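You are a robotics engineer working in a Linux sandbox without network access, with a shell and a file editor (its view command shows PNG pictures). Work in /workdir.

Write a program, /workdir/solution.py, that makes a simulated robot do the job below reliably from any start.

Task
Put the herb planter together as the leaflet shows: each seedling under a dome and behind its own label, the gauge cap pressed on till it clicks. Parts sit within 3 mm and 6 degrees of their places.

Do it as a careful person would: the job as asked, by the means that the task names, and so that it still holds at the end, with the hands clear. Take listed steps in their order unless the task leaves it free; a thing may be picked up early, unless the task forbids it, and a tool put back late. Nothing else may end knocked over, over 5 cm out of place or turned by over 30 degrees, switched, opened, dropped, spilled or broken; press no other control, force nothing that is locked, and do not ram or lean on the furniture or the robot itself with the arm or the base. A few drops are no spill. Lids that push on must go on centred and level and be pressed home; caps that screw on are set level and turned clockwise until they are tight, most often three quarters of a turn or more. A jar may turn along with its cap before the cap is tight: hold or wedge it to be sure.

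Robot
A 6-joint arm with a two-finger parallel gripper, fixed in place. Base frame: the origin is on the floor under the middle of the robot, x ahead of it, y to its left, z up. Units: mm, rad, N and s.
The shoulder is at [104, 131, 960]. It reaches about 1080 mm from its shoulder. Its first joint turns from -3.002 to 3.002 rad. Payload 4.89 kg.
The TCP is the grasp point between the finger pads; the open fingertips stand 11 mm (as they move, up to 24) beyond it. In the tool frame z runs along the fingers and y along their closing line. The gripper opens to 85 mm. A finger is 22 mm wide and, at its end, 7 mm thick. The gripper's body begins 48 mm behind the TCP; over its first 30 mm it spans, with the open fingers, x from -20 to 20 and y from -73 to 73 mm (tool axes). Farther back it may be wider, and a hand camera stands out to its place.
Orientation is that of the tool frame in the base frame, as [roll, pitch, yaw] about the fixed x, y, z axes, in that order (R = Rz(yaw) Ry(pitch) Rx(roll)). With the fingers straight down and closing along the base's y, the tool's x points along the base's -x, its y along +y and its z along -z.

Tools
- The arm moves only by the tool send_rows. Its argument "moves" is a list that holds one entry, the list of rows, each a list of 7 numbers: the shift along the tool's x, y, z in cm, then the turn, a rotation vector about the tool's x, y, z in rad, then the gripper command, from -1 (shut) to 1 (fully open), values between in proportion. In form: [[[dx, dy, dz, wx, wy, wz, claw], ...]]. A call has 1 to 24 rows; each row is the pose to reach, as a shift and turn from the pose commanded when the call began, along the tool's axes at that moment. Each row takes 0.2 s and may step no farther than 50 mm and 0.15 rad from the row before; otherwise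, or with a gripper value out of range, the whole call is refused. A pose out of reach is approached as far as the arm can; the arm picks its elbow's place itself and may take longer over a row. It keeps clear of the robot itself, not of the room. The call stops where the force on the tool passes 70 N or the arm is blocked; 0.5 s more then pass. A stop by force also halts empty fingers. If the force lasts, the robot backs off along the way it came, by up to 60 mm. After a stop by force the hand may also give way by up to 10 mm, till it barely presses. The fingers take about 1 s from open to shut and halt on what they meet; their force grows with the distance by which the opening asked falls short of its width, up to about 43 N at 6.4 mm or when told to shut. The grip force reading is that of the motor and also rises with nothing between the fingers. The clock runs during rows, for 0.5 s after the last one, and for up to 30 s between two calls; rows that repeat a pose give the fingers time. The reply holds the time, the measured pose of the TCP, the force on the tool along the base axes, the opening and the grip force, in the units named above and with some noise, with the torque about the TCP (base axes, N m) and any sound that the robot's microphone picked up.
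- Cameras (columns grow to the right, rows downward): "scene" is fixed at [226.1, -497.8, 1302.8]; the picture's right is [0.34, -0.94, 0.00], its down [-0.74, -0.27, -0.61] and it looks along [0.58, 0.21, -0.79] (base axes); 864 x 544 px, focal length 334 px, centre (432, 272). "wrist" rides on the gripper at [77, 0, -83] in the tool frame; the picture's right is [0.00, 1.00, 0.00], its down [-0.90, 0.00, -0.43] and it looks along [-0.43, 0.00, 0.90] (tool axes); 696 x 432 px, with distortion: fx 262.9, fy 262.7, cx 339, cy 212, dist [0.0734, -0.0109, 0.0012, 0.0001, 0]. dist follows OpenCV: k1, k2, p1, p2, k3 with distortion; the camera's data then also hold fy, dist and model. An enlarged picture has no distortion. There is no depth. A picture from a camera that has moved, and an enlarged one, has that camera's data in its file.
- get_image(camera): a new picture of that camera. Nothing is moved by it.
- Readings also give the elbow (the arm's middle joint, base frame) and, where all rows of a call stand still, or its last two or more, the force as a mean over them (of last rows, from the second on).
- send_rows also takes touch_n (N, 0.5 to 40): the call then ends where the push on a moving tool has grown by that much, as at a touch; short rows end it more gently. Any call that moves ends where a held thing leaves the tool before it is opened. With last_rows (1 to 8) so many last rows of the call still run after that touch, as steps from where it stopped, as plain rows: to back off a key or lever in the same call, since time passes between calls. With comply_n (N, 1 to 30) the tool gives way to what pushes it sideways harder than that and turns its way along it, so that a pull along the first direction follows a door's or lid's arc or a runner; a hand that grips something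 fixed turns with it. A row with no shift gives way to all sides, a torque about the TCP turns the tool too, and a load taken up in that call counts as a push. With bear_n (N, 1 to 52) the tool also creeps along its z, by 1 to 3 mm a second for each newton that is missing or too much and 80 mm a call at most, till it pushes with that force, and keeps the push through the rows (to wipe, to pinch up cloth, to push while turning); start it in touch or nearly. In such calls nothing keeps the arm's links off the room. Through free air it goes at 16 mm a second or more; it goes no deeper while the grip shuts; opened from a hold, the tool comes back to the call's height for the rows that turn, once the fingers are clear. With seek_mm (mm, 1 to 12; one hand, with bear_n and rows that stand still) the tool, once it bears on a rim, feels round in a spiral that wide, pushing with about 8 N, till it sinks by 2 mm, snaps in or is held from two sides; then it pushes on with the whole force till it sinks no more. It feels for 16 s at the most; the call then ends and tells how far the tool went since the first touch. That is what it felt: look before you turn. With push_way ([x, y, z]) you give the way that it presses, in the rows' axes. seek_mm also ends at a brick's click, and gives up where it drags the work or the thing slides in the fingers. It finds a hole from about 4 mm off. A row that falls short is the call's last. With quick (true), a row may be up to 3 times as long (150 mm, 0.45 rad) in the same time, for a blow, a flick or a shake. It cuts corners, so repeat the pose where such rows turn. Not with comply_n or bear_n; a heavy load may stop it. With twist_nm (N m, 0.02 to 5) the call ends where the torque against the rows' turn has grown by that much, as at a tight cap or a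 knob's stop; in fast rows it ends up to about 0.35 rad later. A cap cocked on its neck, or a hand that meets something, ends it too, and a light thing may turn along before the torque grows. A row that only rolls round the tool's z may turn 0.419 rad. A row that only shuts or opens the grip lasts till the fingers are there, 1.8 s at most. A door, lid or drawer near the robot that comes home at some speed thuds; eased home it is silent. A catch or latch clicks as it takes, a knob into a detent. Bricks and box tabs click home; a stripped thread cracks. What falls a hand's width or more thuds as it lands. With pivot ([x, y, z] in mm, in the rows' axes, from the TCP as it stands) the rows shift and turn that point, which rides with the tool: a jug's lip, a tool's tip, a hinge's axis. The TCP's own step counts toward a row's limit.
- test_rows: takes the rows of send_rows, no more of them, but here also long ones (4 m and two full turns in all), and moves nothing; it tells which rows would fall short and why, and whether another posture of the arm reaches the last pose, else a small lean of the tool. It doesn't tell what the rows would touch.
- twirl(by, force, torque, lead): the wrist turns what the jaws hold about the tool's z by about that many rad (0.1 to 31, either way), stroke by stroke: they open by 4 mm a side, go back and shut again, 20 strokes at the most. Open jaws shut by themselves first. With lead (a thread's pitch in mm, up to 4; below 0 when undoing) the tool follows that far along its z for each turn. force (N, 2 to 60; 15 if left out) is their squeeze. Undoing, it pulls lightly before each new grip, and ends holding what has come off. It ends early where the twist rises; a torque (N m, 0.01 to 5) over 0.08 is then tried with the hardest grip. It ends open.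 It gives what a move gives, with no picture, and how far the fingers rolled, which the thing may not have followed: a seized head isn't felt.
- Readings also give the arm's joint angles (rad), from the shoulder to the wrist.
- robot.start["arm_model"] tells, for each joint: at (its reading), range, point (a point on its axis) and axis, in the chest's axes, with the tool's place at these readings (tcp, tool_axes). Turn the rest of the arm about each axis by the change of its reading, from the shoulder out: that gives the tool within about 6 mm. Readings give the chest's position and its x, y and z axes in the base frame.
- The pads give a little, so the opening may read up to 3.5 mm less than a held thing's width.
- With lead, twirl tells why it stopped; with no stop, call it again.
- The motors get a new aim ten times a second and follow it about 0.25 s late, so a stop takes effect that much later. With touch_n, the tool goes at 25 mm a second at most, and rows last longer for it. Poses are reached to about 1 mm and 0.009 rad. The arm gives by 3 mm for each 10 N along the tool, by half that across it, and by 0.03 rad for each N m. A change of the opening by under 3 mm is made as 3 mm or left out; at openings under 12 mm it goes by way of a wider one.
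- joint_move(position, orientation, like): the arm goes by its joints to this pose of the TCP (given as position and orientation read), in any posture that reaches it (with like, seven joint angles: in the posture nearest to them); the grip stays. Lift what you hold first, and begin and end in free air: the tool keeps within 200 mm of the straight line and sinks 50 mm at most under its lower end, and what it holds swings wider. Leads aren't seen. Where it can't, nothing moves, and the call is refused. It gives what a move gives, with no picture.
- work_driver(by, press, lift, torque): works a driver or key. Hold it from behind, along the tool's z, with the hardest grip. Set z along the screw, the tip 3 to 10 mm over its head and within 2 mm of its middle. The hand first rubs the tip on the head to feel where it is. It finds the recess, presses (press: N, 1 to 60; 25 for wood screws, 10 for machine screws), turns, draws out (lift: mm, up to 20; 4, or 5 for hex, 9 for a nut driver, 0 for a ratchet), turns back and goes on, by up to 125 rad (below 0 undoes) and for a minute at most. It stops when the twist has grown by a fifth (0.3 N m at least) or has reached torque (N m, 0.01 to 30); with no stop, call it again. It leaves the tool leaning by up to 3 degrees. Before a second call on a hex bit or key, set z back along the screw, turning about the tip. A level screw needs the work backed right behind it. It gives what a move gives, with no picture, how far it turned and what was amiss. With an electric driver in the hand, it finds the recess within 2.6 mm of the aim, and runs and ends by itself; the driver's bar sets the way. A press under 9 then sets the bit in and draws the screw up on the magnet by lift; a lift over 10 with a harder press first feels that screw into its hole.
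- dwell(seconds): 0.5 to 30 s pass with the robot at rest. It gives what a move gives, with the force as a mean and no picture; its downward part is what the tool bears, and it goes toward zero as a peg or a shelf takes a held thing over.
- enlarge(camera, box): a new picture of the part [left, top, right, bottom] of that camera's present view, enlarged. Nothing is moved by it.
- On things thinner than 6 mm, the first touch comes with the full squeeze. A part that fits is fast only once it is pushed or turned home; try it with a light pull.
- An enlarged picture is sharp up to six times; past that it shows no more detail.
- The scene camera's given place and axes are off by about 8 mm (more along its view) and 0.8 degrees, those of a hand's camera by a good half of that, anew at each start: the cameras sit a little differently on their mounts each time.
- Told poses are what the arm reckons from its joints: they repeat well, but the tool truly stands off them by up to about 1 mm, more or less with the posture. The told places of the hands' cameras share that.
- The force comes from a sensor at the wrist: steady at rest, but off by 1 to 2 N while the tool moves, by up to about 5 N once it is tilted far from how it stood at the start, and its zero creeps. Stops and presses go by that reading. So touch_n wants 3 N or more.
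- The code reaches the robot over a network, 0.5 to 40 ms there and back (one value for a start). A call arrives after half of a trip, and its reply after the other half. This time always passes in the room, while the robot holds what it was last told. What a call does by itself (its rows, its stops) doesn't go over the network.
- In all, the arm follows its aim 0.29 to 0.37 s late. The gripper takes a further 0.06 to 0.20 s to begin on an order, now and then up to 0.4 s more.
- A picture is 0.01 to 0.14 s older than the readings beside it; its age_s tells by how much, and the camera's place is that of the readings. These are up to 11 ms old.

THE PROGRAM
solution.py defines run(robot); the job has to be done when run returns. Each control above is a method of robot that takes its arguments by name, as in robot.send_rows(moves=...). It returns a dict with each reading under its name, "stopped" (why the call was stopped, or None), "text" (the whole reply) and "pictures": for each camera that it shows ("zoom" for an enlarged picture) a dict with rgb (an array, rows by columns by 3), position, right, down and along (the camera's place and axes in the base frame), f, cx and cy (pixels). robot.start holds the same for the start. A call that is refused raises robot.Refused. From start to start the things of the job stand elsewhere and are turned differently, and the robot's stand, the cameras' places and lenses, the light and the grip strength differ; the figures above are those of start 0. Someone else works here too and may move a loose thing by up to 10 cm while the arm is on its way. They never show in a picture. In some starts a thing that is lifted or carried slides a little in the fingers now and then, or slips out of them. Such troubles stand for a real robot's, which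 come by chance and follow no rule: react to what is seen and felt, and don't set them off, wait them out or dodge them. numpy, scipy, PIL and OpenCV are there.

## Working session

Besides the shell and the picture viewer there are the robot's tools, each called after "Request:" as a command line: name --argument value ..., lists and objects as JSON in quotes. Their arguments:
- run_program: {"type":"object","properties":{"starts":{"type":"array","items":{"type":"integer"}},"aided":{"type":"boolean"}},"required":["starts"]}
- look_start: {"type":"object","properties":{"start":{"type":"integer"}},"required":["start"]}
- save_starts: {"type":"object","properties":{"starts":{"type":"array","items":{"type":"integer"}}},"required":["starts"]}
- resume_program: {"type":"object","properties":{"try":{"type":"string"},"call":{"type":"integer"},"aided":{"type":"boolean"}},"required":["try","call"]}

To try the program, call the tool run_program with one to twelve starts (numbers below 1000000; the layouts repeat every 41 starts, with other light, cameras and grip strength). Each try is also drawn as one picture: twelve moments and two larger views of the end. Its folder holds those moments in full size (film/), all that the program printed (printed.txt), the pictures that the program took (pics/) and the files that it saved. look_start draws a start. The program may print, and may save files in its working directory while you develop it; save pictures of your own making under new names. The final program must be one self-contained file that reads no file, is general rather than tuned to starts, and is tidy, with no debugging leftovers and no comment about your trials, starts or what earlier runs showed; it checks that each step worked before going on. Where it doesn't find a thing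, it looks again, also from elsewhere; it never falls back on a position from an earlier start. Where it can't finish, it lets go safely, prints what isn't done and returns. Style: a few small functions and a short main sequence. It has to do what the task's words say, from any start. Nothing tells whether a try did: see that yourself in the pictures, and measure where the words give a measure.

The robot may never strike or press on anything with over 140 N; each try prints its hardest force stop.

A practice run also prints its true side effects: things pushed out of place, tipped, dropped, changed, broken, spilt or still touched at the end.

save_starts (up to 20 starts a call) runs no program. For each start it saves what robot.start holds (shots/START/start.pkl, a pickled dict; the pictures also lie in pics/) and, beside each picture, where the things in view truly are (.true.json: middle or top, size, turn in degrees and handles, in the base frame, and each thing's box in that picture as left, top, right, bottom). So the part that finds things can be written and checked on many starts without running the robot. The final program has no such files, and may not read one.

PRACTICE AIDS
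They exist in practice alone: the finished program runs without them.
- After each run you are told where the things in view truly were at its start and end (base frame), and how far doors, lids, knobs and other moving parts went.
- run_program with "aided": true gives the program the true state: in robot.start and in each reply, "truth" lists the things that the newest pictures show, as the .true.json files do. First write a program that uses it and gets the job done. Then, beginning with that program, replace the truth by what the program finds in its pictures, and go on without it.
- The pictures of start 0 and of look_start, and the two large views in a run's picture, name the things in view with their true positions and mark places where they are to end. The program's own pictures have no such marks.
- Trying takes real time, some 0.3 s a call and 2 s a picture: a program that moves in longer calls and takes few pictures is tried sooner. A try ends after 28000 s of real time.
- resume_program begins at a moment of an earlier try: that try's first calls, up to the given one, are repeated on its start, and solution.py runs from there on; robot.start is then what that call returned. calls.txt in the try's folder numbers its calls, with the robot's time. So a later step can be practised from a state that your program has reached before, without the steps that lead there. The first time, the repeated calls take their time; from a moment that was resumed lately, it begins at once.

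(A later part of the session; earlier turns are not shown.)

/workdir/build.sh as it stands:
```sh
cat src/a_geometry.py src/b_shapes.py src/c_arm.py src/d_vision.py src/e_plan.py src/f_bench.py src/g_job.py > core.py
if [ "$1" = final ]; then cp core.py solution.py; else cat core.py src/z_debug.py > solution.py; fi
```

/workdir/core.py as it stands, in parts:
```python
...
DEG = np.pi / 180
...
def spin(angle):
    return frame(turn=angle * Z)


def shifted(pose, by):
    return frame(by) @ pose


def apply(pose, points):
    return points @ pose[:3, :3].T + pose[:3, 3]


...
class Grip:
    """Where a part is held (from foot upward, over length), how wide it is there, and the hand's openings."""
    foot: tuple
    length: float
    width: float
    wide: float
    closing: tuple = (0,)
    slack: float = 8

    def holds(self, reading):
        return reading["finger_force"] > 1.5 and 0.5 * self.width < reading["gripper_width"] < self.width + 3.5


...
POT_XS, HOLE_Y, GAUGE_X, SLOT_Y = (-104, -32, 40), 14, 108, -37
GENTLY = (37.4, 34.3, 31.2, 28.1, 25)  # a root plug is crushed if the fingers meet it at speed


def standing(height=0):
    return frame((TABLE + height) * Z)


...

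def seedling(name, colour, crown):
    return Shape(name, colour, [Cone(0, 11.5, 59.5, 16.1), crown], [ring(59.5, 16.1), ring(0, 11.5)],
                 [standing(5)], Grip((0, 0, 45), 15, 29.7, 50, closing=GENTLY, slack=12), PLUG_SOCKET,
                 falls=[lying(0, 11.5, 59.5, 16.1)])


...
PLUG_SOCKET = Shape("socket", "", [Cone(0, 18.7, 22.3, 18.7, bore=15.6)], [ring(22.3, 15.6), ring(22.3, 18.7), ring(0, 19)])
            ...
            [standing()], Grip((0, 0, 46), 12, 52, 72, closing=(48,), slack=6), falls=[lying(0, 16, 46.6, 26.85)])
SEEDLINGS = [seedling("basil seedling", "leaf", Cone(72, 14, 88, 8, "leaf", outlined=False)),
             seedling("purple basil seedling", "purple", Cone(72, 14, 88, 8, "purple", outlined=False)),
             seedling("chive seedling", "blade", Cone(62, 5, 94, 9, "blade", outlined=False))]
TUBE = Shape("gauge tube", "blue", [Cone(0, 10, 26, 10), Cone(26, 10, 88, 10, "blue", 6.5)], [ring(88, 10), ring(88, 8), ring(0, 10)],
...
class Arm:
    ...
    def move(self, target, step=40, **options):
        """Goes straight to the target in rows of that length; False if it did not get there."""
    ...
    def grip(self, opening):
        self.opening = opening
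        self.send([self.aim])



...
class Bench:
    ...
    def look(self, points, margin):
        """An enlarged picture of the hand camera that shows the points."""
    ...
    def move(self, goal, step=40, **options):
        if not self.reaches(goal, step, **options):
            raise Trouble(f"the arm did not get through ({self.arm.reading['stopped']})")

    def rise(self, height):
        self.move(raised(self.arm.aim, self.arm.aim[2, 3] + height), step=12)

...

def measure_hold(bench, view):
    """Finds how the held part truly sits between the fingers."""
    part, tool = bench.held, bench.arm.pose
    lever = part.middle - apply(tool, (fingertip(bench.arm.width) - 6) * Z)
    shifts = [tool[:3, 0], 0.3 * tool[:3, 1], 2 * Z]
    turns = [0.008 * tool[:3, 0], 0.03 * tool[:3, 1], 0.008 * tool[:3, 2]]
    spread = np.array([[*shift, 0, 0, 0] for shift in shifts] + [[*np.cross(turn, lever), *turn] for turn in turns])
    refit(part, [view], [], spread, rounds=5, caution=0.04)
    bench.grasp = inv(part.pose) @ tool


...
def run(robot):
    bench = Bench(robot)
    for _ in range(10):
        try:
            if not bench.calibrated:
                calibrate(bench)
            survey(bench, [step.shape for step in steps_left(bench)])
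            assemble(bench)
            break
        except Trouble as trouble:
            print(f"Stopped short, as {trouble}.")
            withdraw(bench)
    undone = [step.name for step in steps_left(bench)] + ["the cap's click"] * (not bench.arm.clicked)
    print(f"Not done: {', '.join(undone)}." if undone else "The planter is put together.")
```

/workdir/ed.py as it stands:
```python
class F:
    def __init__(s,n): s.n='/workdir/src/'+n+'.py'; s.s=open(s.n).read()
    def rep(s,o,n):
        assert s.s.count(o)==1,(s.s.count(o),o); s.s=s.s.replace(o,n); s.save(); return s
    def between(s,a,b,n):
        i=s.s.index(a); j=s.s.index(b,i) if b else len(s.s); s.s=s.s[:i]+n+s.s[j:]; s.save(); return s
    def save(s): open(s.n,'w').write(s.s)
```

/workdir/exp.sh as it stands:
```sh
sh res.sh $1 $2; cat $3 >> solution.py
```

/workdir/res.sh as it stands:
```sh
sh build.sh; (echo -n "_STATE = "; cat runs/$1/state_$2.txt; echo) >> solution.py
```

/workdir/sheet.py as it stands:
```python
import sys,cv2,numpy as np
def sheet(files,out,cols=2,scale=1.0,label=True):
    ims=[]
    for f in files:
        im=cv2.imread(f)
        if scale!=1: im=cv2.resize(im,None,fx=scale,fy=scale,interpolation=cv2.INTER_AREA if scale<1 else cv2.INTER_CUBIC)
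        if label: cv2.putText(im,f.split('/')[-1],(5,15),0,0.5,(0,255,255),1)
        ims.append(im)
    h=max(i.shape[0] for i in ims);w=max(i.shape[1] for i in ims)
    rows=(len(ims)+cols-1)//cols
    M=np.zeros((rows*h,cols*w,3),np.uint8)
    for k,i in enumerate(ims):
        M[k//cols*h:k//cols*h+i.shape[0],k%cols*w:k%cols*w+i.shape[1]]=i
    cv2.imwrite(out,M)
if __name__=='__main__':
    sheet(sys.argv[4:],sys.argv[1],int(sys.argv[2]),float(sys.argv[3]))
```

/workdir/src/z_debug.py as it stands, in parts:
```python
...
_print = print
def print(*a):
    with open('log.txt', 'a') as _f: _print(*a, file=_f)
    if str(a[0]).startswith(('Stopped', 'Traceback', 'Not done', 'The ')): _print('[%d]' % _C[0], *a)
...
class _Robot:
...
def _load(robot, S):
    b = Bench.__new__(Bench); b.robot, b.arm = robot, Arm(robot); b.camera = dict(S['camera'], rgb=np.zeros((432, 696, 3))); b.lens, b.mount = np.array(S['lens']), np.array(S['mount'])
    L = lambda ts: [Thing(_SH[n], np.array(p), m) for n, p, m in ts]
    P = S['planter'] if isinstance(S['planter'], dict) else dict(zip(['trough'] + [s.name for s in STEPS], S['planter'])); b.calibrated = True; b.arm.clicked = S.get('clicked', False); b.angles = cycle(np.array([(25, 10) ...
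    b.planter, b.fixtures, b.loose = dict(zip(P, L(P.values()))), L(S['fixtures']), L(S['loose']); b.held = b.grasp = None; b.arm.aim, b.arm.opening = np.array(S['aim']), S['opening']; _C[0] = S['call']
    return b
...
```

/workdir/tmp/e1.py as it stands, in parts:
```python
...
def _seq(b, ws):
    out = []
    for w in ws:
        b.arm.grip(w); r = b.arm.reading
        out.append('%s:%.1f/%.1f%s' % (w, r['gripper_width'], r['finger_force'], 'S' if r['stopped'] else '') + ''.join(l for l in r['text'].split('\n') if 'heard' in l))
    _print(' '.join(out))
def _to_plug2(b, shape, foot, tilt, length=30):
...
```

```bash
cd /workdir && for r in runs/030_start2 runs/030_start4 runs/030_start6; do echo $r; grep -E "PLACE|hold foot|tilt -?[0-9]+ roll" $r/log.txt | awk '/PLACE/{n=$2" "$3} /tilt -?[0-9]+ roll/{t=$2" w"$6" f"$8} /hold foot/{print n, t, $0}' | sed 's/  */ /g' | cut -c1-150; done
```

```text
runs/030_start2
deck call 0 w13.9 f42.5 hold foot(tool) [-0.3 0.6 0.1] turn [ 0.3 -0.2 -0.1] m0.78 w 13.9 #4 ERR [0.4 0.4] -0.2 tilt 0
left pot 0 w52.4 f15.9 hold foot(tool) [-0.6 0.7 0.9] turn [-0.2 -0. -0.1] m0.59 w 52.4 #8 ERR [0.1 0.9] -0.9 tilt 1
middle pot 0 w52.4 f15.0 hold foot(tool) [-1.1 1.2 1.6] turn [-0.5 -0.4 -0.2] m0.56 w 52.4 #13 ERR [0.5 0.5] -0.2 tilt 0
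right pot -15 w52.4 f18.3 hold foot(tool) [-0.4 1.5 2.4] turn [-0.7 0.2 -0.2] m0.69 w 52.4 #20 ERR [1.7 0.1] -1.3 tilt 1
basil seedling -15 w27.9 f8.0 hold foot(tool) [-6.3 0.5 1.6] turn [-0.9 -4.6 -0.1] m0.08 w 27.9 #25 ERR [ 2.1 -2. ] 0.9 tilt 1
basil seedling -15 w27.9 f8.0 hold foot(tool) [0.5 1.3 0.4] turn [-0.9 1.1 -0.2] m0.16 w 27.9 #27 ERR [ 4. -1.2] 2.2 tilt 9
purple basil -5 w27.3 f8.5 hold foot(tool) [-6.3 0.6 -2.3] turn [-0.3 -3.8 0.2] m0.17 w 27.3 #32 ERR [ 2.6 -0.8] 3.7 tilt 1
chive seedling -25 w26.7 f5.0 hold foot(tool) [-4.2 1.1 -1.7] turn [-0.7 -1.1 0.5] m0.25 w 26.7 #37 ERR [ 1. -1.1] 4.1 tilt 0
gauge tube -5 w20.1 f42.7 hold foot(tool) [-1.3 0.2 0.8] turn [ 0.4 -0.8 0.1] m0.74 w 20.1 #42 ERR [ 0.5 -0.4] -0.4 tilt 0
gauge float -5 w11.2 f42.6 hold foot(tool) [ 0.5 0.3 -1.7] turn [0. 0.2 0.2] m0.12 w 11.2 #47 ERR [-1.1 0.7] 2.2 tilt 0
gauge cap -30 w20.5 f42.9 hold foot(tool) [ 0. 1. -4.7] turn [-0.3 2. -0. ] m0.70 w 20.5 #52 ERR [0.9 0.7] 0.1 tilt 2
left dome 0 w15.2 f42.9 hold foot(tool) [-0.7 0. 0.5] turn [ 0.5 -0.1 -0.3] m0.49 w 15.2 #57 ERR [0.2 0.2] -0.4 tilt 1
middle dome 0 w15.2 f42.8 hold foot(tool) [0.4 0.9 0.4] turn [ 0.1 0.5 -0.4] m0.52 w 15.2 #62 ERR [-0.2 0.3] -0.7 tilt 0
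right dome 0 w15.2 f42.7 hold foot(tool) [-0.3 -0.1 0.3] turn [ 0.6 -0. -0.1] m0.45 w 15.2 #67 ERR [-0.4 0.9] -0.0 tilt 1
basil label 10 w2.8 f37.8 hold foot(tool) [ 0.6 0.6 -0.5] turn [-0.7 0.6 1.2] m0.74 w 2.8 #72 ERR [0.5 0.2] 0.2 tilt 0
purple basil 10 w2.8 f37.1 hold foot(tool) [ 0.7 0.5 -1.4] turn [-0.3 0.6 0.5] m0.64 w 2.8 #77 ERR [-0.2 -0.3] 1.7 tilt 0
chive label 10 w2.8 f37.1 hold foot(tool) [ 0.2 0.5 -1.9] turn [-0.3 -0.5 0.5] m0.68 w 2.8 #82 ERR [-0.4 0.2] 1.6 tilt 0
runs/030_start4
deck call 0 w14.0 f24.7 hold foot(tool) [-0.8 0.6 8.1] turn [-0.4 0.5 0.2] m0.66 w 14.0 #4 ERR [0.7 1.8] -0.0 tilt 1
left pot 0 w52.4 f12.2 hold foot(tool) [-1.9 0.8 1.6] turn [-0.1 -0.3 -0.4] m0.73 w 52.4 #8 ERR [ 1.2 -0.4] -1.2 tilt 0
middle pot 0 w52.8 f11.4 hold foot(tool) [-0.9 1.2 1.4] turn [-0.2 -0.4 0.5] m0.74 w 52.8 #13 ERR [1.4 0.1] -1.3 tilt 0
right pot -35 w52.4 f11.2 hold foot(tool) [7.9 0.6 1.7] turn [-0.5 4. -0.6] m0.46 w 52.0 #18 ERR [-2.2 1.4] 2.1 tilt 3
basil seedling 5 w28.0 f6.9 hold foot(tool) [-0.7 0.3 -0.4] turn [-0.2 0.1 -0. ] m0.26 w 28.0 #23 ERR [0.6 1.3] 1.4 tilt 1
purple basil 5 w27.6 f5.0 hold foot(tool) [-0.7 0.9 1. ] turn [-0.8 -0.2 0.3] m0.42 w 27.6 #28 ERR [0.1 0.5] 3.0 tilt 0
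chive seedling -5 w26.8 f5.0 hold foot(tool) [ 1.7 0.4 -1.9] turn [-0.3 2.6 0.1] m0.27 w 26.8 #33 ERR [-0.2 1. ] 2.6 tilt 0
gauge tube 0 w20.0 f25.2 hold foot(tool) [-1. 0.7 0.8] turn [ 0.4 -0.6 0. ] m0.77 w 20.0 #38 ERR [1.3 0.4] -1.2 tilt 0
gauge float 5 w11.2 f24.9 hold foot(tool) [-0.8 0.2 -0.4] turn [ 0.4 -0.5 -0. ] m0.46 w 11.2 #43 ERR [0.6 1. ] 0.2 tilt 0
gauge cap 0 w20.8 f25.1 hold foot(tool) [-0.2 1.1 1.4] turn [ 0.1 -0.1 0.1] m0.54 w 20.8 #48 ERR [1.2 1.4] -1.1 tilt 0
left dome 0 w15.2 f24.8 hold foot(tool) [-0.8 1. 1. ] turn [ 0.1 -0.3 0.3] m0.42 w 15.2 #53 ERR [0.7 1.6] -1.0 tilt 0
middle dome 0 w15.2 f24.3 hold foot(tool) [-0.8 1.4 1.1] turn [-0.4 -0. -0. ] m0.45 w 15.2 #58 ERR [1.3 1.7] -1.4 tilt 0
right dome 0 w15.2 f25.2 hold foot(tool) [-0.2 0.8 0.7] turn [-0. 0.1 -0.5] m0.46 w 15.2 #63 ERR [0.7 1.2] -1.2 tilt 0
basil label 0 w2.8 f20.0 hold foot(tool) [-0.9 0.6 -0.5] turn [-0.1 -1.3 -0.6] m0.63 w 2.8 #68 ERR [0.1 0. ] 0.4 tilt 0
purple basil 10 w2.8 f19.7 hold foot(tool) [ 0. 0.8 -1.5] turn [-0.1 -0.1 -0.7] m0.49 w 2.8 #73 ERR [ 0. -0.1] 1.7 tilt 0
chive label 10 w2.8 f19.6 hold foot(tool) [-0.1 0.8 -1.7] turn [ 0. -0.1 -0.9] m0.53 w 2.8 #78 ERR [ 0.9 -0.3] 2.0 tilt 0
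runs/030_start6
deck call 0 w14.0 f42.2 hold foot(tool) [0.8 0.5 7.5] turn [0.5 0.2 0.2] m0.74 w 14.0 #4 ERR [ 0.1 -1. ] 2.6 tilt 1
left pot 0 w52.4 f16.9 hold foot(tool) [-1.2 -0.3 1.7] turn [-0.2 -0.1 -0.1] m0.70 w 52.4 #8 ERR [ 1.6 -0.8] -0.6 tilt 0
middle pot 0 w52.4 f16.0 hold foot(tool) [-1. 0.4 1.9] turn [ 0. -0. -0.2] m0.73 w 52.4 #13 ERR [ 0.9 -1.5] -0.7 tilt 0
right pot 0 w52.4 f14.9 hold foot(tool) [-1.8 -0.2 1.6] turn [ 0. -0.2 0.1] m0.73 w 52.4 #18 ERR [-0. -1.7] -0.5 tilt 0
basil seedling 5 w28.1 f7.7 hold foot(tool) [-2.8 0.2 0.8] turn [-0.1 -0.4 0.1] m0.40 w 28.1 #23 ERR [ 2.8 -1.9] -0.2 tilt 1
purple basil 5 w27.6 f6.7 hold foot(tool) [-3. -0.3 1.9] turn [ 0. -1. -0.2] m0.37 w 27.6 #28 ERR [ 1.5 -2.2] -2.0 tilt 1
chive seedling 5 w26.9 f5.0 hold foot(tool) [-1.8 -0.1 -0.4] turn [ 0.2 -1. 0. ] m0.33 w 26.9 #33 ERR [ 0.8 -1.5] 1.3 tilt 1
gauge tube 0 w19.6 f42.5 hold foot(tool) [-0.3 -0.6 -0. ] turn [ 0.2 -0.6 0.1] m0.71 w 19.6 #38 ERR [ 1.1 -1.2] -0.6 tilt 0
gauge float 5 w11.3 f43.1 hold foot(tool) [-0.9 -0.5 0.1] turn [ 0.2 -0.5 0. ] m0.47 w 11.3 #43 ERR [ 0.4 -0.7] -0.6 tilt 1
gauge cap -60 w20.7 f42.8 hold foot(tool) [ 2.4 -0.8 -0.8] turn [ 0.3 3. -0.2] m0.45 w 20.7 #48 ERR [-1.2 -0.7] 0.1 tilt 1
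left dome 0 w15.2 f42.8 hold foot(tool) [ 0.3 -0.5 -1.2] turn [0.4 1.5 0.1] m0.26 w 15.2 #53 ERR [ 0.4 -0.7] 1.0 tilt 0
middle dome 0 w15.2 f43.0 hold foot(tool) [ 0.5 -0.3 -2.5] turn [ 0.3 1.1 -0.2] m0.34 w 15.2 #58 ERR [ 0.3 -0.5] 1.0 tilt 0
right dome 0 w15.2 f43.0 hold foot(tool) [ 0.7 -0.2 -1.9] turn [-0. 1.2 -0.1] m0.32 w 15.2 #63 ERR [ 0.7 -1.2] 1.7 tilt 0
basil label 10 w2.8 f37.6 hold foot(tool) [-0. 0. 1.7] turn [ 0.9 -0.1 0.3] m0.75 w 2.8 #68 ERR [-0.4 -1.6] -0.8 tilt 0
purple basil 10 w2.8 f37.0 hold foot(tool) [-2.2 0.4 1.8] turn [ 0.4 -1.6 0.4] m0.72 w 2.8 #73 ERR [-0.9 -2. ] -2.6 tilt 0
chive label 10 w2.8 f38.1 hold foot(tool) [-0.4 1.3 -0.5] turn [-0.6 0.5 -0.1] m0.73 w 2.8 #78 ERR [-0.2 -1.9] -0.2 tilt 0
```

```bash
cd /workdir && cp tmp/lib_e.py tmp/e1.py && cat >> tmp/e1.py <<'E'
def _off(b, part, g, tag):
    pose = b.arm.pose @ inv(g)
    v = b.look(apply(pose, part.shape.skin), 25)
    cv2.imwrite('x_%s.jpg' % tag, np.clip(v.image, 0, 255).astype(np.uint8)[..., ::-1])
    o = [o for o in _T if o['name'] == part.shape.name]
    if not o: return 'none'
    o = o[0]
    return '%s dz %.1f tilt %s f %.1f' % ((np.array(o['centre']) - apply(pose, 46 * Z))[:2], o['foot_top_z'][0] - pose[2, 3], o['tilt'], b.arm.reading['finger_force'])
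def run(robot):
    b = _load(_Robot(robot), _STATE)
    for k, (shape, ws) in enumerate(zip(SEEDLINGS, [(38, 34.9, 31.8), (38, 34.9, 31.8), (36.6, 33.5, 30.4)])):
        part, g0 = _to_plug2(b, shape, 45, 0)
        for yaw in (0, 45, 90, -45):
            g = spin(yaw * DEG) @ g0
            b.arm.move(shifted(part.pose @ g, 60 * Z)); b.arm.move(part.pose @ g, 10)
            _seq(b, ws)
            b.arm.move(shifted(part.pose @ g, 48 * Z), 12); s1 = _off(b, part, g, '%d_%d_a' % (k, yaw))
            b.arm.move(shifted(part.pose @ g, (0, 0, 120))); b.arm.move(shifted(part.pose @ g, (-200, -100, 140)));  b.arm.move(shifted(part.pose @ g, (0, 0, 120))); b.arm.move(shifted(part.pose @ g, 48 * Z))
            _print(shape.name, yaw, s1, '|', _off(b, part, g, '%d_%d_b' % (k, yaw)))
            b.arm.move(shifted(part.pose @ g, 3 * Z), 6)
            b.arm.grip(45); b.arm.move(shifted(part.pose @ g, 60 * Z), 12)
        b.rise(40)
E
sh exp.sh 030_start0 115 tmp/e1.py
```

```text
(no output)
```

Request:
resume_program --try "030_start0" --call 115 --aided true

```text
start 0: the program ran to its end; ended at 488 s after 195 calls; force stops 0; side effects: none; picture: runs/041_start0/film.png
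truly, at the start (base frame, mm): planter deck middle [453.0, -204.0, 750.0], turned -134.0 degrees; planter pot middle [706.0, 83.0, 769.0], turned 31.0 degrees; basil seedling middle [802.0, -15.0, 791.0], turned -134.0 degrees; basil label middle [322.0, -583.0, 774.0], turned -147.0 degrees; seedling dome middle [401.0, -404.0, 777.0], turned -148.0 degrees; planter pot middle [605.0, -47.0, 769.0], turned -144.0 degrees; purple basil seedling middle [752.0, -67.0, 791.0], turned -134.0 degrees; purple basil label middle [448.0, -501.0, 774.0], turned -147.0 degrees; seedling dome middle [329.0, -460.0, 777.0], turned -133.0 degrees; planter pot middle [718.0, -345.0, 769.0], turned 99.0 degrees; chive seedling middle [852.0, 37.0, 794.0], turned -134.0 degrees; chive label middle [385.0, -542.0, 774.0], turned -147.0 degrees; seedling dome middle [240.0, -441.0, 777.0], turned -131.0 degrees; gauge tube middle [449.0, -567.0, 794.0], turned -147.0 degrees; gauge float middle [382.0, -611.0, 803.0], turned -147.0 degrees; gauge cap middle [344.0, -347.0, 767.0], turned -137.0 degrees
truly, at the end (base frame, mm): planter deck middle [598.0, -286.0, 808.0], turned -135.0 degrees; planter pot middle [579.0, -324.0, 786.0], turned -45.0 degrees; basil seedling middle [803.0, -15.0, 791.0], turned -136.0 degrees; basil label middle [322.0, -583.0, 774.0], turned -147.0 degrees; seedling dome middle [401.0, -404.0, 777.0], turned -148.0 degrees; planter pot middle [630.0, -274.0, 786.0], turned 161.0 degrees; purple basil seedling middle [753.0, -67.0, 791.0], turned -135.0 degrees; purple basil label middle [448.0, -501.0, 774.0], turned -147.0 degrees; seedling dome middle [329.0, -460.0, 777.0], turned -133.0 degrees; planter pot middle [680.0, -223.0, 786.0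], turned 134.0 degrees; chive seedling middle [852.0, 36.0, 794.0], turned -135.0 degrees; chive label middle [385.0, -542.0, 774.0], turned -147.0 degrees; seedling dome middle [240.0, -441.0, 777.0], turned -131.0 degrees; gauge tube middle [449.0, -567.0, 794.0], turned -147.0 degrees; gauge float middle [382.0, -611.0, 803.0], turned -147.0 degrees; gauge cap middle [344.0, -347.0, 767.0], turned -137.0 degrees
cost 0.002055918104010249
38:38.1/0.1 34.9:35.1/0.2 31.8:31.2/2.4
basil seedling 0 [-0.   0.5] dz -0.2 tilt 0 f 2.1 | [-0.3 -0.3] dz -0.1 tilt 0 f 1.9
38:38.4/0.1 34.9:34.8/0.2 31.8:32.4/0.4S
basil seedling 45 [-0.2  0.2] dz 0.2 tilt 0 f 0.7 | [-0.3 -0.4] dz -0.3 tilt 0 f 0.5
38:38.4/0.0 34.9:35.1/0.0 31.8:30.9/1.2
basil seedling 90 [-0.1  0.2] dz -0.2 tilt 0 f 1.2 | [ 0.  -0.2] dz -0.1 tilt 0 f 1.3
38:38.4/0.1 34.9:35.1/0.1 31.8:32.1/0.9S
basil seedling -45 [-0.5  0.5] dz -0.2 tilt 0 f 1.0 | [-0.6  0.6] dz 0.2 tilt 0 f 0.9
cost 0.039448859953371246
38:38.1/0.0 34.9:35.1/0.5 31.8:32.4/1.4S
purple basil seedling 0 [-0.7 -0.2] dz 1.1 tilt 0 f 0.6 | [-0.3 -0.5] dz 1.0 tilt 0 f 1.2
38:38.1/0.1 34.9:35.1/0.0 31.8:32.1/1.0
purple basil seedling 45 [-0.3 -1.3] dz -0.4 tilt 0 f 1.1 | [-0.  -0.8] dz -0.1 tilt 0 f 0.8
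38:38.4/0.0 34.9:35.7/0.1 31.8:32.1/0.8
purple basil seedling 90 [-0.4 -0.9] dz -0.5 tilt 0 f 0.9 | [ 0.2 -1. ] dz -0.5 tilt 0 f 0.7
38:37.5/0.2 34.9:34.8/0.1 31.8:32.1/0.4
purple basil seedling -45 [ 0.4 -0. ] dz -0.5 tilt 0 f 0.9 | [-0.1 -0.6] dz -0.9 tilt 0 f 0.2
cost 0.008287153837231375
36.6:36.9/0.1 33.5:33.9/0.1 30.4:30.9/0.1S
chive seedling 0 [ 0.9 -0.8] dz -0.1 tilt 0 f 0.6 | [ 0.8 -0.7] dz -0.1 tilt 0 f 0.9
36.6:37.2/0.0 33.5:33.9/0.0 30.4:30.3/0.8
chive seedling 45 [ 0.3 -0.2] dz -0.6 tilt 0 f 0.5 | [0.9 0.5] dz -0.6 tilt 0 f 0.9
36.6:36.3/0.0 33.5:33.3/0.0 30.4:30.3/0.9
chive seedling 90 [0.2 0.3] dz 0.0 tilt 0 f 1.2 | [-0.3  0.1] dz -0.6 tilt 0 f 1.4
36.6:36.3/0.1 33.5:33.6/0.0 30.4:30.9/1.1
chive seedling -45 [ 0.1 -0.4] dz 0.6 tilt 0 f 0.5 | [-0.1 -0.3] dz 0.3 tilt 0 f 1.2
```

```bash
cd /workdir && grep -E "stop|heard" runs/041_start0/log.txt | cut -c1-120 | head -20; python3 sheet.py tmp/s.jpg 4 0.5 runs/041_start0/x_*_a.jpg
```

```text
      [139] stop: row 1: the held thing left the tool; the [802.2 -15.2 813. ] [-0.1, 0.1, 0.4] 32.4
      [169] stop: row 1: the held thing left the tool; the [802.6 -15.3 813.1] [-0.2, 0.1, 0.4] 32.1
      [189] stop: row 1: the held thing left the tool; the [751.8 -66.8 812.9] [-0.2, -0.1, 0.5] 32.4
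      [254] stop: row 1: the held thing left the tool; the [851.1  37.2 813. ] [-0.1, -0.2, 0.8] 30.9
```

View /workdir/tmp/s.jpg

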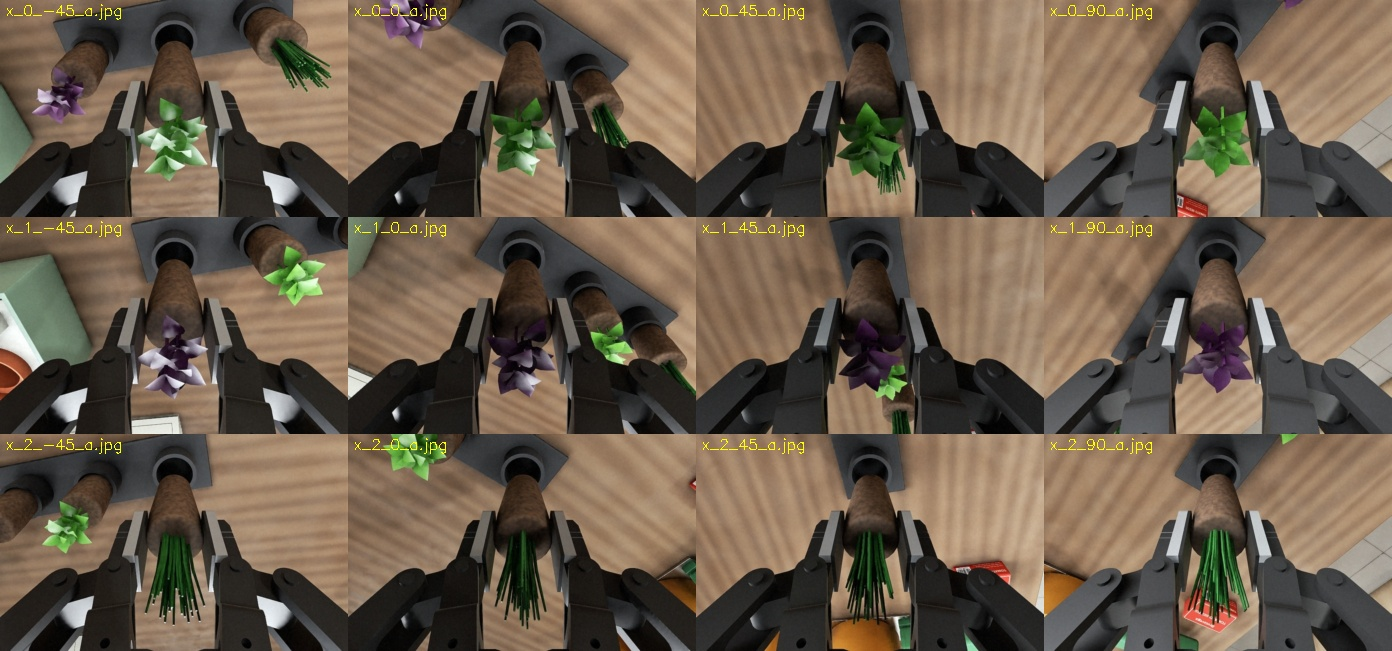

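```bash
cd /workdir && cp -r src tmp/src_v4 && python3 - <<'E'
from ed import F
F('b_shapes').rep('''    """Where a part is held (from foot upward, over length), how wide it is there, and the hand's openings."""
''','''    """Where a part is held (from foot upward, over length), how wide it is there, and the hand's openings.

    A soft part is held so lightly that the fingers cannot feel it.
    """
''').rep('''    slack: float = 8

''','''    slack: float = 8
    soft: bool = False

''').rep('''        return reading["finger_force"] > 1.5 and 0.5 * self.width < reading["gripper_width"] < self.width + 3.5''',
'''        return self.soft or (reading["finger_force"] > 1.5 and 0.5 < reading["gripper_width"] / self.width < 1.1 + 2 / self.width)''').rep(
'''GENTLY = (37.4, 34.3, 31.2, 28.1, 25)  # a root plug is crushed if the fingers meet it at speed
''','').rep('''def seedling(name, colour, crown):
    return''','''def seedling(name, colour, crown, squeeze):
    """A root plug with its crown. The fingers close on it in their smallest steps, so as not to crush it."""
    grip = Grip((0, 0, 45), 15, 31, 50, closing=(squeeze + 6.2, squeeze + 3.1, squeeze), slack=11, soft=True)
    return''').rep('''[standing(5)], Grip((0, 0, 45), 15, 29.7, 50, closing=GENTLY, slack=12), PLUG_SOCKET,
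                 falls''','''[standing(5)], grip, PLUG_SOCKET, falls''').rep('"leaf", outlined=False))','"leaf", outlined=False), 31.7)').rep('"purple", outlined=False))','"purple", outlined=False), 31.7)').rep('"blade", outlined=False))','"blade", outlined=False), 30.3)')
F('b_shapes').rep('0.5 < reading["gripper_width"] / self.width < 1.1 + 2 / self.width)','0.5 * self.width < reading["gripper_width"] < self.width + 3.5)')
F('g_job').rep('''    measure_hold(bench, view)
    if''','''    if not part.shape.grip.soft:
        measure_hold(bench, view)
    if''').rep('''            print(f"Stopped short, as {trouble}.")
''','''            print(f"Stopped short, as {trouble}.")
            if "not found" in str(trouble):
                break
''')
E
sh build.sh
```

```text
(no output)
```

Request:
run_program --starts '[0,1,3,5,7,8]' --aided true

```text
start 0: the program ran to its end; ended at 705 s after 450 calls; force stops 0; side effects: none; picture: runs/042_start0/film.png
truly, at the start (base frame, mm): planter deck middle [453.0, -204.0, 750.0], turned -134.0 degrees; planter pot middle [706.0, 83.0, 769.0], turned 31.0 degrees; basil seedling middle [802.0, -15.0, 791.0], turned -134.0 degrees; basil label middle [322.0, -583.0, 774.0], turned -147.0 degrees; seedling dome middle [401.0, -404.0, 777.0], turned -148.0 degrees; planter pot middle [605.0, -47.0, 769.0], turned -144.0 degrees; purple basil seedling middle [752.0, -67.0, 791.0], turned -134.0 degrees; purple basil label middle [448.0, -501.0, 774.0], turned -147.0 degrees; seedling dome middle [329.0, -460.0, 777.0], turned -133.0 degrees; planter pot middle [718.0, -345.0, 769.0], turned 99.0 degrees; chive seedling middle [852.0, 37.0, 794.0], turned -134.0 degrees; chive label middle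 [385.0, -542.0, 774.0], turned -147.0 degrees; seedling dome middle [240.0, -441.0, 777.0], turned -131.0 degrees; gauge tube middle [449.0, -567.0, 794.0], turned -147.0 degrees; gauge float middle [382.0, -611.0, 803.0], turned -147.0 degrees; gauge cap middle [344.0, -347.0, 767.0], turned -137.0 degrees
truly, at the end (base frame, mm): planter deck middle [598.0, -286.0, 808.0], turned -135.0 degrees; planter pot middle [578.0, -324.0, 786.0], turned 26.0 degrees; basil seedling middle [681.0, -222.0, 807.0], turned -158.0 degrees; basil label middle [646.0, -186.0, 828.0], turned -136.0 degrees; seedling dome middle [681.0, -223.0, 844.0], turned -122.0 degrees; planter pot middle [630.0, -273.0, 786.0], turned -129.0 degrees; purple basil seedling middle [630.0, -272.0, 807.0], turned -145.0 degrees; purple basil label middle [594.0, -238.0, 828.0], turned -135.0 degrees; seedling dome middle [630.0, -273.0, 844.0], turned -97.0 degrees; planter pot middle [681.0, -222.0, 786.0], turned 133.0 degrees; chive seedling middle [579.0, -324.0, 810.0], turned -168.0 degrees; chive label middle [544.0, -287.0, 828.0], turned -135.0 degrees; seedling dome middle [578.0, -324.0, 844.0], turned -95.0 degrees; gauge tube middle [532.0, -371.0, 790.0], turned -121.0 degrees; gauge float middle [532.0, -371.0, 804.0], turned -131.0 degrees; gauge cap middle [532.0, -371.0, 853.0], turned -142.0 degrees
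[381] Stopped short, as the purple basil label slipped out of the fingers.
[450] The planter is put together.

start 1: the program ran to its end; ended at 646 s after 392 calls; force stops 0; side effects: none; picture: runs/042_start1/film.png
truly, at the start (base frame, mm): planter deck middle [501.0, -230.0, 750.0], turned -133.0 degrees; planter pot middle [1098.0, -183.0, 769.0], turned -127.0 degrees; basil seedling middle [838.0, -71.0, 791.0], turned -145.0 degrees; basil label middle [419.0, -628.0, 774.0], turned -121.0 degrees; seedling dome middle [448.0, -430.0, 777.0], turned -123.0 degrees; planter pot middle [677.0, -94.0, 769.0], turned 153.0 degrees; purple basil seedling middle [779.0, -112.0, 791.0], turned -145.0 degrees; purple basil label middle [497.0, -500.0, 774.0], turned -121.0 degrees; seedling dome middle [346.0, -487.0, 777.0], turned -133.0 degrees; planter pot middle [962.0, -140.0, 769.0], turned -19.0 degrees; chive seedling middle [898.0, -30.0, 794.0], turned -145.0 degrees; chive label middle [458.0, -564.0, 774.0], turned -121.0 degrees; seedling dome middle [284.0, -587.0, 777.0], turned 171.0 degrees; gauge tube middle [527.0, -559.0, 794.0], turned -121.0 degrees; gauge float middle [485.0, -627.0, 803.0], turned -121.0 degrees; gauge cap middle [331.0, -360.0, 767.0], turned -107.0 degrees
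truly, at the end (base frame, mm): planter deck middle [633.0, -321.0, 808.0], turned -135.0 degrees; planter pot middle [615.0, -360.0, 786.0], turned -111.0 degrees; basil seedling middle [717.0, -257.0, 807.0], turned -158.0 degrees; basil label middle [682.0, -222.0, 828.0], turned -135.0 degrees; seedling dome middle [717.0, -256.0, 844.0], turned -98.0 degrees; planter pot middle [717.0, -256.0, 786.0], turned 172.0 degrees; purple basil seedling middle [665.0, -308.0, 807.0], turned -161.0 degrees; purple basil label middle [631.0, -272.0, 828.0], turned -135.0 degrees; seedling dome middle [666.0, -308.0, 844.0], turned -99.0 degrees; planter pot middle [666.0, -308.0, 786.0], turned -84.0 degrees; chive seedling middle [616.0, -360.0, 810.0], turned 179.0 degrees; chive label middle [580.0, -323.0, 828.0], turned -135.0 degrees; seedling dome middle [615.0, -360.0, 844.0], turned -154.0 degrees; gauge tube middle [566.0, -408.0, 790.0], turned -105.0 degrees; gauge float middle [567.0, -408.0, 804.0], turned -106.0 degrees; gauge cap middle [566.0, -408.0, 853.0], turned -72.0 degrees
[42] Stopped short, as the deck is not where it was.
[392] The planter is put together.

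start 3: the program ran to its end; ended at 1474 s after 947 calls; force stops 0; side effects: none; picture: runs/042_start3/film.png
truly, at the start (base frame, mm): planter deck middle [636.0, -187.0, 750.0], turned -134.0 degrees; planter pot middle [823.0, -7.0, 769.0], turned 35.0 degrees; basil seedling middle [839.0, -190.0, 791.0], turned -138.0 degrees; basil label middle [365.0, -730.0, 774.0], turned -126.0 degrees; seedling dome middle [429.0, -405.0, 777.0], turned 111.0 degrees; planter pot middle [903.0, -272.0, 769.0], turned -33.0 degrees; purple basil seedling middle [786.0, -237.0, 791.0], turned -138.0 degrees; purple basil label middle [453.0, -609.0, 774.0], turned -126.0 degrees; seedling dome middle [376.0, -572.0, 777.0], turned 109.0 degrees; planter pot middle [679.0, -536.0, 769.0], turned -124.0 degrees; chive seedling middle [893.0, -142.0, 794.0], turned -138.0 degrees; chive label middle [409.0, -670.0, 774.0], turned -126.0 degrees; seedling dome middle [279.0, -508.0, 777.0], turned -100.0 degrees; gauge tube middle [478.0, -671.0, 794.0], turned -126.0 degrees; gauge float middle [430.0, -735.0, 803.0], turned -126.0 degrees; gauge cap middle [390.0, -466.0, 767.0], turned -157.0 degrees
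truly, at the end (base frame, mm): planter deck middle [634.0, -392.0, 808.0], turned -135.0 degrees; planter pot middle [615.0, -429.0, 786.0], turned -40.0 degrees; basil seedling middle [718.0, -328.0, 807.0], turned -171.0 degrees; basil label middle [681.0, -292.0, 828.0], turned -135.0 degrees; seedling dome middle [718.0, -328.0, 844.0], turned 137.0 degrees; planter pot middle [718.0, -328.0, 786.0], turned -8.0 degrees; purple basil seedling middle [666.0, -378.0, 807.0], turned -152.0 degrees; purple basil label middle [629.0, -345.0, 828.0], turned -137.0 degrees; seedling dome middle [666.0, -379.0, 844.0], turned 129.0 degrees; planter pot middle [666.0, -379.0, 786.0], turned -84.0 degrees; chive seedling middle [616.0, -429.0, 810.0], turned -161.0 degrees; chive label middle [580.0, -394.0, 828.0], turned -135.0 degrees; seedling dome middle [615.0, -430.0, 844.0], turned -65.0 degrees; gauge tube middle [566.0, -478.0, 790.0], turned 57.0 degrees; gauge float middle [567.0, -478.0, 804.0], turned -111.0 degrees; gauge cap middle [566.0, -478.0, 853.0], turned -71.0 degrees
[46] Stopped short, as the deck slipped out of the fingers.
[216] Stopped short, as the gauge tube slipped out of the fingers.
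[241] Stopped short, as no grasp reaches the gauge tube.
[353] Stopped short, as the gauge tube does not go in.
[471] Stopped short, as the gauge tube does not go in.
[513] Stopped short, as the gauge tube slipped out of the fingers.
[778] Stopped short, as the purple basil label is out of its seat.
[885] Stopped short, as the purple basil label is out of its seat.
[916] Stopped short, as the purple basil label is out of its seat.
[947] The planter is put together.

start 5: the program ran to its end; ended at 561 s after 357 calls; force stops 0; side effects: none; picture: runs/042_start5/film.png
truly, at the start (base frame, mm): planter deck middle [623.0, -183.0, 750.0], turned -134.0 degrees; planter pot middle [965.0, 35.0, 769.0], turned 110.0 degrees; basil seedling middle [1005.0, -96.0, 791.0], turned -116.0 degrees; basil label middle [480.0, -609.0, 774.0], turned -131.0 degrees; seedling dome middle [565.0, -402.0, 777.0], turned -138.0 degrees; planter pot middle [863.0, -63.0, 769.0], turned -59.0 degrees; purple basil seedling middle [974.0, -161.0, 791.0], turned -116.0 degrees; purple basil label middle [578.0, -495.0, 774.0], turned -131.0 degrees; seedling dome middle [482.0, -453.0, 777.0], turned -159.0 degrees; planter pot middle [899.0, -291.0, 769.0], turned -145.0 degrees; chive seedling middle [1036.0, -31.0, 794.0], turned -116.0 degrees; chive label middle [529.0, -552.0, 774.0], turned -131.0 degrees; seedling dome middle [354.0, -468.0, 777.0], turned -133.0 degrees; gauge tube middle [597.0, -558.0, 794.0], turned -131.0 degrees; gauge float middle [545.0, -619.0, 803.0], turned -131.0 degrees; gauge cap middle [513.0, -344.0, 767.0], turned -149.0 degrees
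truly, at the end (base frame, mm): planter deck middle [740.0, -286.0, 808.0], turned -135.0 degrees; planter pot middle [721.0, -323.0, 786.0], turned 100.0 degrees; basil seedling middle [823.0, -221.0, 807.0], turned -176.0 degrees; basil label middle [788.0, -186.0, 828.0], turned -135.0 degrees; seedling dome middle [823.0, -222.0, 844.0], turned -113.0 degrees; planter pot middle [773.0, -272.0, 786.0], turned -134.0 degrees; purple basil seedling middle [773.0, -273.0, 807.0], turned -130.0 degrees; purple basil label middle [736.0, -236.0, 828.0], turned -135.0 degrees; seedling dome middle [773.0, -272.0, 844.0], turned -134.0 degrees; planter pot middle [822.0, -221.0, 786.0], turned -120.0 degrees; chive seedling middle [721.0, -323.0, 810.0], turned -169.0 degrees; chive label middle [685.0, -288.0, 828.0], turned -135.0 degrees; seedling dome middle [720.0, -323.0, 844.0], turned -99.0 degrees; gauge tube middle [672.0, -373.0, 790.0], turned -116.0 degrees; gauge float middle [672.0, -373.0, 804.0], turned -116.0 degrees; gauge cap middle [672.0, -373.0, 853.0], turned -164.0 degrees
[357] The planter is put together.

start 7: the program ran to its end; ended at 853 s after 504 calls; force stops 0; side effects: none; picture: runs/042_start7/film.png
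truly, at the start (base frame, mm): planter deck middle [436.0, -224.0, 750.0], turned -145.0 degrees; planter pot middle [682.0, -130.0, 769.0], turned 168.0 degrees; basil seedling middle [833.0, -213.0, 791.0], turned -141.0 degrees; basil label middle [378.0, -636.0, 774.0], turned -161.0 degrees; seedling dome middle [407.0, -452.0, 777.0], turned -155.0 degrees; planter pot middle [638.0, -24.0, 769.0], turned 138.0 degrees; purple basil seedling middle [777.0, -258.0, 791.0], turned -141.0 degrees; purple basil label middle [520.0, -588.0, 774.0], turned -161.0 degrees; seedling dome middle [302.0, -465.0, 777.0], turned -136.0 degrees; planter pot middle [819.0, -27.0, 769.0], turned 67.0 degrees; chive seedling middle [889.0, -167.0, 794.0], turned -141.0 degrees; chive label middle [449.0, -612.0, 774.0], turned -161.0 degrees; seedling dome middle [256.0, -553.0, 777.0], turned -128.0 degrees; gauge tube middle [505.0, -652.0, 794.0], turned -161.0 degrees; gauge float middle [430.0, -678.0, 803.0], turned -161.0 degrees; gauge cap middle [308.0, -373.0, 767.0], turned -142.0 degrees
truly, at the end (base frame, mm): planter deck middle [561.0, -322.0, 808.0], turned -135.0 degrees; planter pot middle [645.0, -259.0, 786.0], turned -177.0 degrees; basil seedling middle [644.0, -258.0, 807.0], turned -172.0 degrees; basil label middle [608.0, -223.0, 828.0], turned -135.0 degrees; seedling dome middle [645.0, -259.0, 844.0], turned -120.0 degrees; planter pot middle [594.0, -309.0, 786.0], turned 73.0 degrees; purple basil seedling middle [594.0, -310.0, 807.0], turned -151.0 degrees; purple basil label middle [558.0, -275.0, 828.0], turned -135.0 degrees; seedling dome middle [594.0, -310.0, 844.0], turned -101.0 degrees; planter pot middle [544.0, -361.0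, 786.0], turned 3.0 degrees; chive seedling middle [544.0, -361.0, 810.0], turned -163.0 degrees; chive label middle [508.0, -324.0, 828.0], turned -135.0 degrees; seedling dome middle [544.0, -361.0, 844.0], turned -93.0 degrees; gauge tube middle [496.0, -408.0, 790.0], turned -134.0 degrees; gauge float middle [496.0, -409.0, 804.0], turned -144.0 degrees; gauge cap middle [495.0, -409.0, 853.0], turned -107.0 degrees
[135] Stopped short, as the basil seedling is not where it was.
[221] Stopped short, as the chive seedling is not where it was.
[260] Stopped short, as the pot is not where it was.
[504] The planter is put together.

start 8: the program ran to its end; ended at 728 s after 416 calls; force stops 0; side effects: none; picture: runs/042_start8/film.png
truly, at the start (base frame, mm): planter deck middle [520.0, -286.0, 750.0], turned -132.0 degrees; planter pot middle [893.0, -91.0, 769.0], turned 161.0 degrees; basil seedling middle [901.0, -218.0, 791.0], turned -136.0 degrees; basil label middle [407.0, -701.0, 774.0], turned -133.0 degrees; seedling dome middle [478.0, -523.0, 777.0], turned -112.0 degrees; planter pot middle [690.0, -117.0, 769.0], turned 149.0 degrees; purple basil seedling middle [849.0, -267.0, 791.0], turned -136.0 degrees; purple basil label middle [509.0, -590.0, 774.0], turned -133.0 degrees; seedling dome middle [350.0, -536.0, 777.0], turned -116.0 degrees; planter pot middle [982.0, -446.0, 769.0], turned 88.0 degrees; chive seedling middle [953.0, -168.0, 794.0], turned -136.0 degrees; chive label middle [458.0, -645.0, 774.0], turned -133.0 degrees; seedling dome middle [393.0, -608.0, 777.0], turned -102.0 degrees; gauge tube middle [526.0, -654.0, 794.0], turned -133.0 degrees; gauge float middle [472.0, -713.0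, 803.0], turned -133.0 degrees; gauge cap middle [427.0, -443.0, 767.0], turned -148.0 degrees
truly, at the end (base frame, mm): planter deck middle [633.0, -392.0, 808.0], turned -135.0 degrees; planter pot middle [615.0, -430.0, 786.0], turned 97.0 degrees; basil seedling middle [715.0, -328.0, 807.0], turned -167.0 degrees; basil label middle [681.0, -292.0, 828.0], turned -136.0 degrees; seedling dome middle [715.0, -328.0, 844.0], turned -88.0 degrees; planter pot middle [715.0, -328.0, 786.0], turned 164.0 degrees; purple basil seedling middle [664.0, -379.0, 807.0], turned -157.0 degrees; purple basil label middle [630.0, -342.0, 828.0], turned -136.0 degrees; seedling dome middle [664.0, -379.0, 844.0], turned -91.0 degrees; planter pot middle [665.0, -379.0, 786.0], turned 114.0 degrees; chive seedling middle [614.0, -429.0, 810.0], turned -162.0 degrees; chive label middle [579.0, -394.0, 828.0], turned -136.0 degrees; seedling dome middle [615.0, -430.0, 844.0], turned 38.0 degrees; gauge tube middle [567.0, -478.0, 790.0], turned -119.0 degrees; gauge float middle [568.0, -478.0, 804.0], turned -117.0 degrees; gauge cap middle [567.0, -478.0, 853.0], turned -73.0 degrees
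[309] Stopped short, as the dome slipped out of the fingers.
[416] The planter is put together.
```

```bash
cd /workdir; sed -n '/PLACE purple basil label/,/PLACE chive label/p' runs/042_start0/log.txt | grep -v "^  >" | cut -c1-170 | head -30; echo ----; sed -n '/PLACE deck/,/PLACE left pot/p' runs/042_start1/log.txt | grep -v "^  > [^d]" | cut -c1-170 | head -24; echo ----;  grep -B9 -A3 "Stopped" runs/042_start8/log.txt | cut -c1-170; grep -A12 "PLACE .* dome call 3[4-9]" runs/042_start8/log.txt | head -14| cut -c1-170
```

```text
PLACE purple basil label call 371 t 572.6
   track purple basil label [ 449.  -500.5  750. ] -146.97 moved [ 0.   0.3 -0. ] m0.76 #72  ERR [1.  0.5] -0.0 tilt 0
   track purple basil label [ 449.1 -500.4  750. ] -146.90 moved [0.1 0.  0. ] m0.77 #73  ERR [1.1 0.6] -0.0 tilt 0
      [381] stop: row 5: the held thing left the tool; the [ 450.8 -499.   852.7] [0.1, -0.1, 0.8] 0.0
Stopped short, as the purple basil label slipped out of the fingers.
survey 50s mount [-0.2 -1.7 -1.9] [-9.8 -3.7  0.9]
PLACE purple basil label call 406 t 618.8
   track purple basil label [ 449.6 -499.9  750. ] -147.17 moved [ 0.7  0.6 -0. ] m0.74 #74  ERR [1.6 1.1] -0.0 tilt 0
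   track purple basil label [ 449.1 -500.3  750. ] -147.25 moved [-0.5 -0.4  0. ] m0.79 #75  ERR [1.1 0.7] -0.0 tilt 0
   tilt 5 roll -1.65 w 2.7 f 38.3
  INSERT call 414
   hold foot(tool) [ 0.2 -0.2  1.5] turn [-0.5  0.3 -0.1] m0.76 w 2.7 #76  ERR [0.8 0.4] -1.4 tilt 0
   track deck [ 598.3 -286.   798. ] -135.00 moved [-1.6 -1.3  0. ] m0.61 #77  ERR [0.3 0. ] 0.0 tilt 0
   in at [ 0.3 -0.  -1.8] seat [ 594.7 -237.2  804. ] [-0.1, -0.3, 3.3]
   track purple basil label [ 594.8 -237.7  804. ] -134.85 moved [ 0.1 -0.5  0. ] m0.83 #78  ERR [0.8 0.3] 0.0 tilt 0
PLACE chive label call 424 t 668.0
----
PLACE deck call 38 t 51.8
   track deck [ 501.3 -229.5  740. ] -133.47 moved [ 0.3 -0.1  0. ] m0.77 #1  ERR [0.3 0.5] 0.0 tilt 0
   track deck [ 507.1 -234.6  740. ] -132.74 moved [ 5.8 -5.1  0. ] m0.10 #2 FAIL ERR [-16.9  15.4] 0.0 tilt 0
Stopped short, as the deck is not where it was.
survey 48s mount [ 0.7  4.3 -4.6] [2.8 0.6 6.3]
  > dome [ 447.5 -429.6  777. ] 0.0  0.53
  > dome [ 345.7 -485.8  777. ] 0.0  0.53
  > dome [ 283.6 -586.   777. ] 0.0  0.55
  > deck [ 524.1 -249.5  750. ] -134.4  0.84
PLACE deck call 67 t 120.1
   track deck [ 524.1 -249.3  740. ] -134.45 moved [-0.   0.1  0. ] m0.77 #3  ERR [0.1 0.7] 0.0 tilt 0
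   track deck [ 524.1 -249.6  740. ] -134.41 moved [ 0.  -0.3  0. ] m0.78 #4  ERR [0.1 0.4] 0.0 tilt 0
   tilt 0 roll -1.53 w 14.0 f 29.0
  INSERT call 75
      TILTED planter deck [682.0, -370.0, 956.0] 30 -135.0 [921.0, 991.0]
   track trough [ 631.6 -320.6  740. ] -135.01 moved [-0.1  0.1  0. ] m0.70 #5  
   hold foot(tool) [-0.1  0.5 -0.4] turn [-0.  -0.2 -0.1] m0.72 w 14.0 #6  ERR [-0.8  0.6] 0.5 tilt 0
      [82] stop: row 14: touch as was asked; the commande [ 609.9 -291.8  830. ] [0.2, 0.1, -0.1] 14.0
   in at [ 0.7 -0.6  0.5] seat [ 631.6 -320.6  798. ] [0.2, 0.1, -0.1]
   track deck [ 632.5 -321.2  798. ] -134.90 moved [ 0.9 -0.6  0. ] m0.75 #7  ERR [-0.5  0.8] 0.0 tilt 0
PLACE left pot call 85 t 170.6
----
   hold foot(tool) [-0.1 -0.6  0.1] turn [ 0.3  0.  -0.1] m0.40 w 15.2 #55  ERR [-0.7  0. ] -0.0 tilt 0
   track pot [ 664.4 -378.8  757. ]  moved [0.5 0.6 0. ] m0.66 #56  ERR [-0.5  0.2] -0.0 tilt 0
      [298] stop: row 13: touch as was asked; the commande [ 663.6 -378.3  896.4] [-0.1, 0.5, 1.4] 15.2
   in at [-0.8  0.2 -0.1] seat [ 664.4 -378.8  807. ] [-0.1, 0.5, 1.4]
   track dome [ 663.7 -378.9  807. ]  moved [-0.7 -0.1  0. ] m0.59 #57  ERR [-0.2  0.1] -0.0 tilt 0
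PLACE right dome call 301 t 527.9
   track dome [ 392.6 -608.2  740. ]  moved [ 1.  -0.2  0. ] m0.52 #58  ERR [-0.3 -0.2] 0.0 tilt 0
   track dome [ 392.4 -608.1  740. ]  moved [-0.2  0.1  0. ] m0.49 #59  ERR [-0.6 -0.1] 0.0 tilt 0
      [309] stop: row 5: the held thing left the tool; the [ 392.3 -607.9  877.7] [0.4, 0.8, 0.1] 0.0
Stopped short, as the dome slipped out of the fingers.
      TILTED seedling dome [331.0, -612.0, 764.0] 90 -87.0 [736.0, 791.0]
survey 64s mount [ 4.9 -1.8 -1.7] [-0.9 -2.7 12.1]
  > basil label [ 405.1 -698.8  774. ] -134.3  0.45
```

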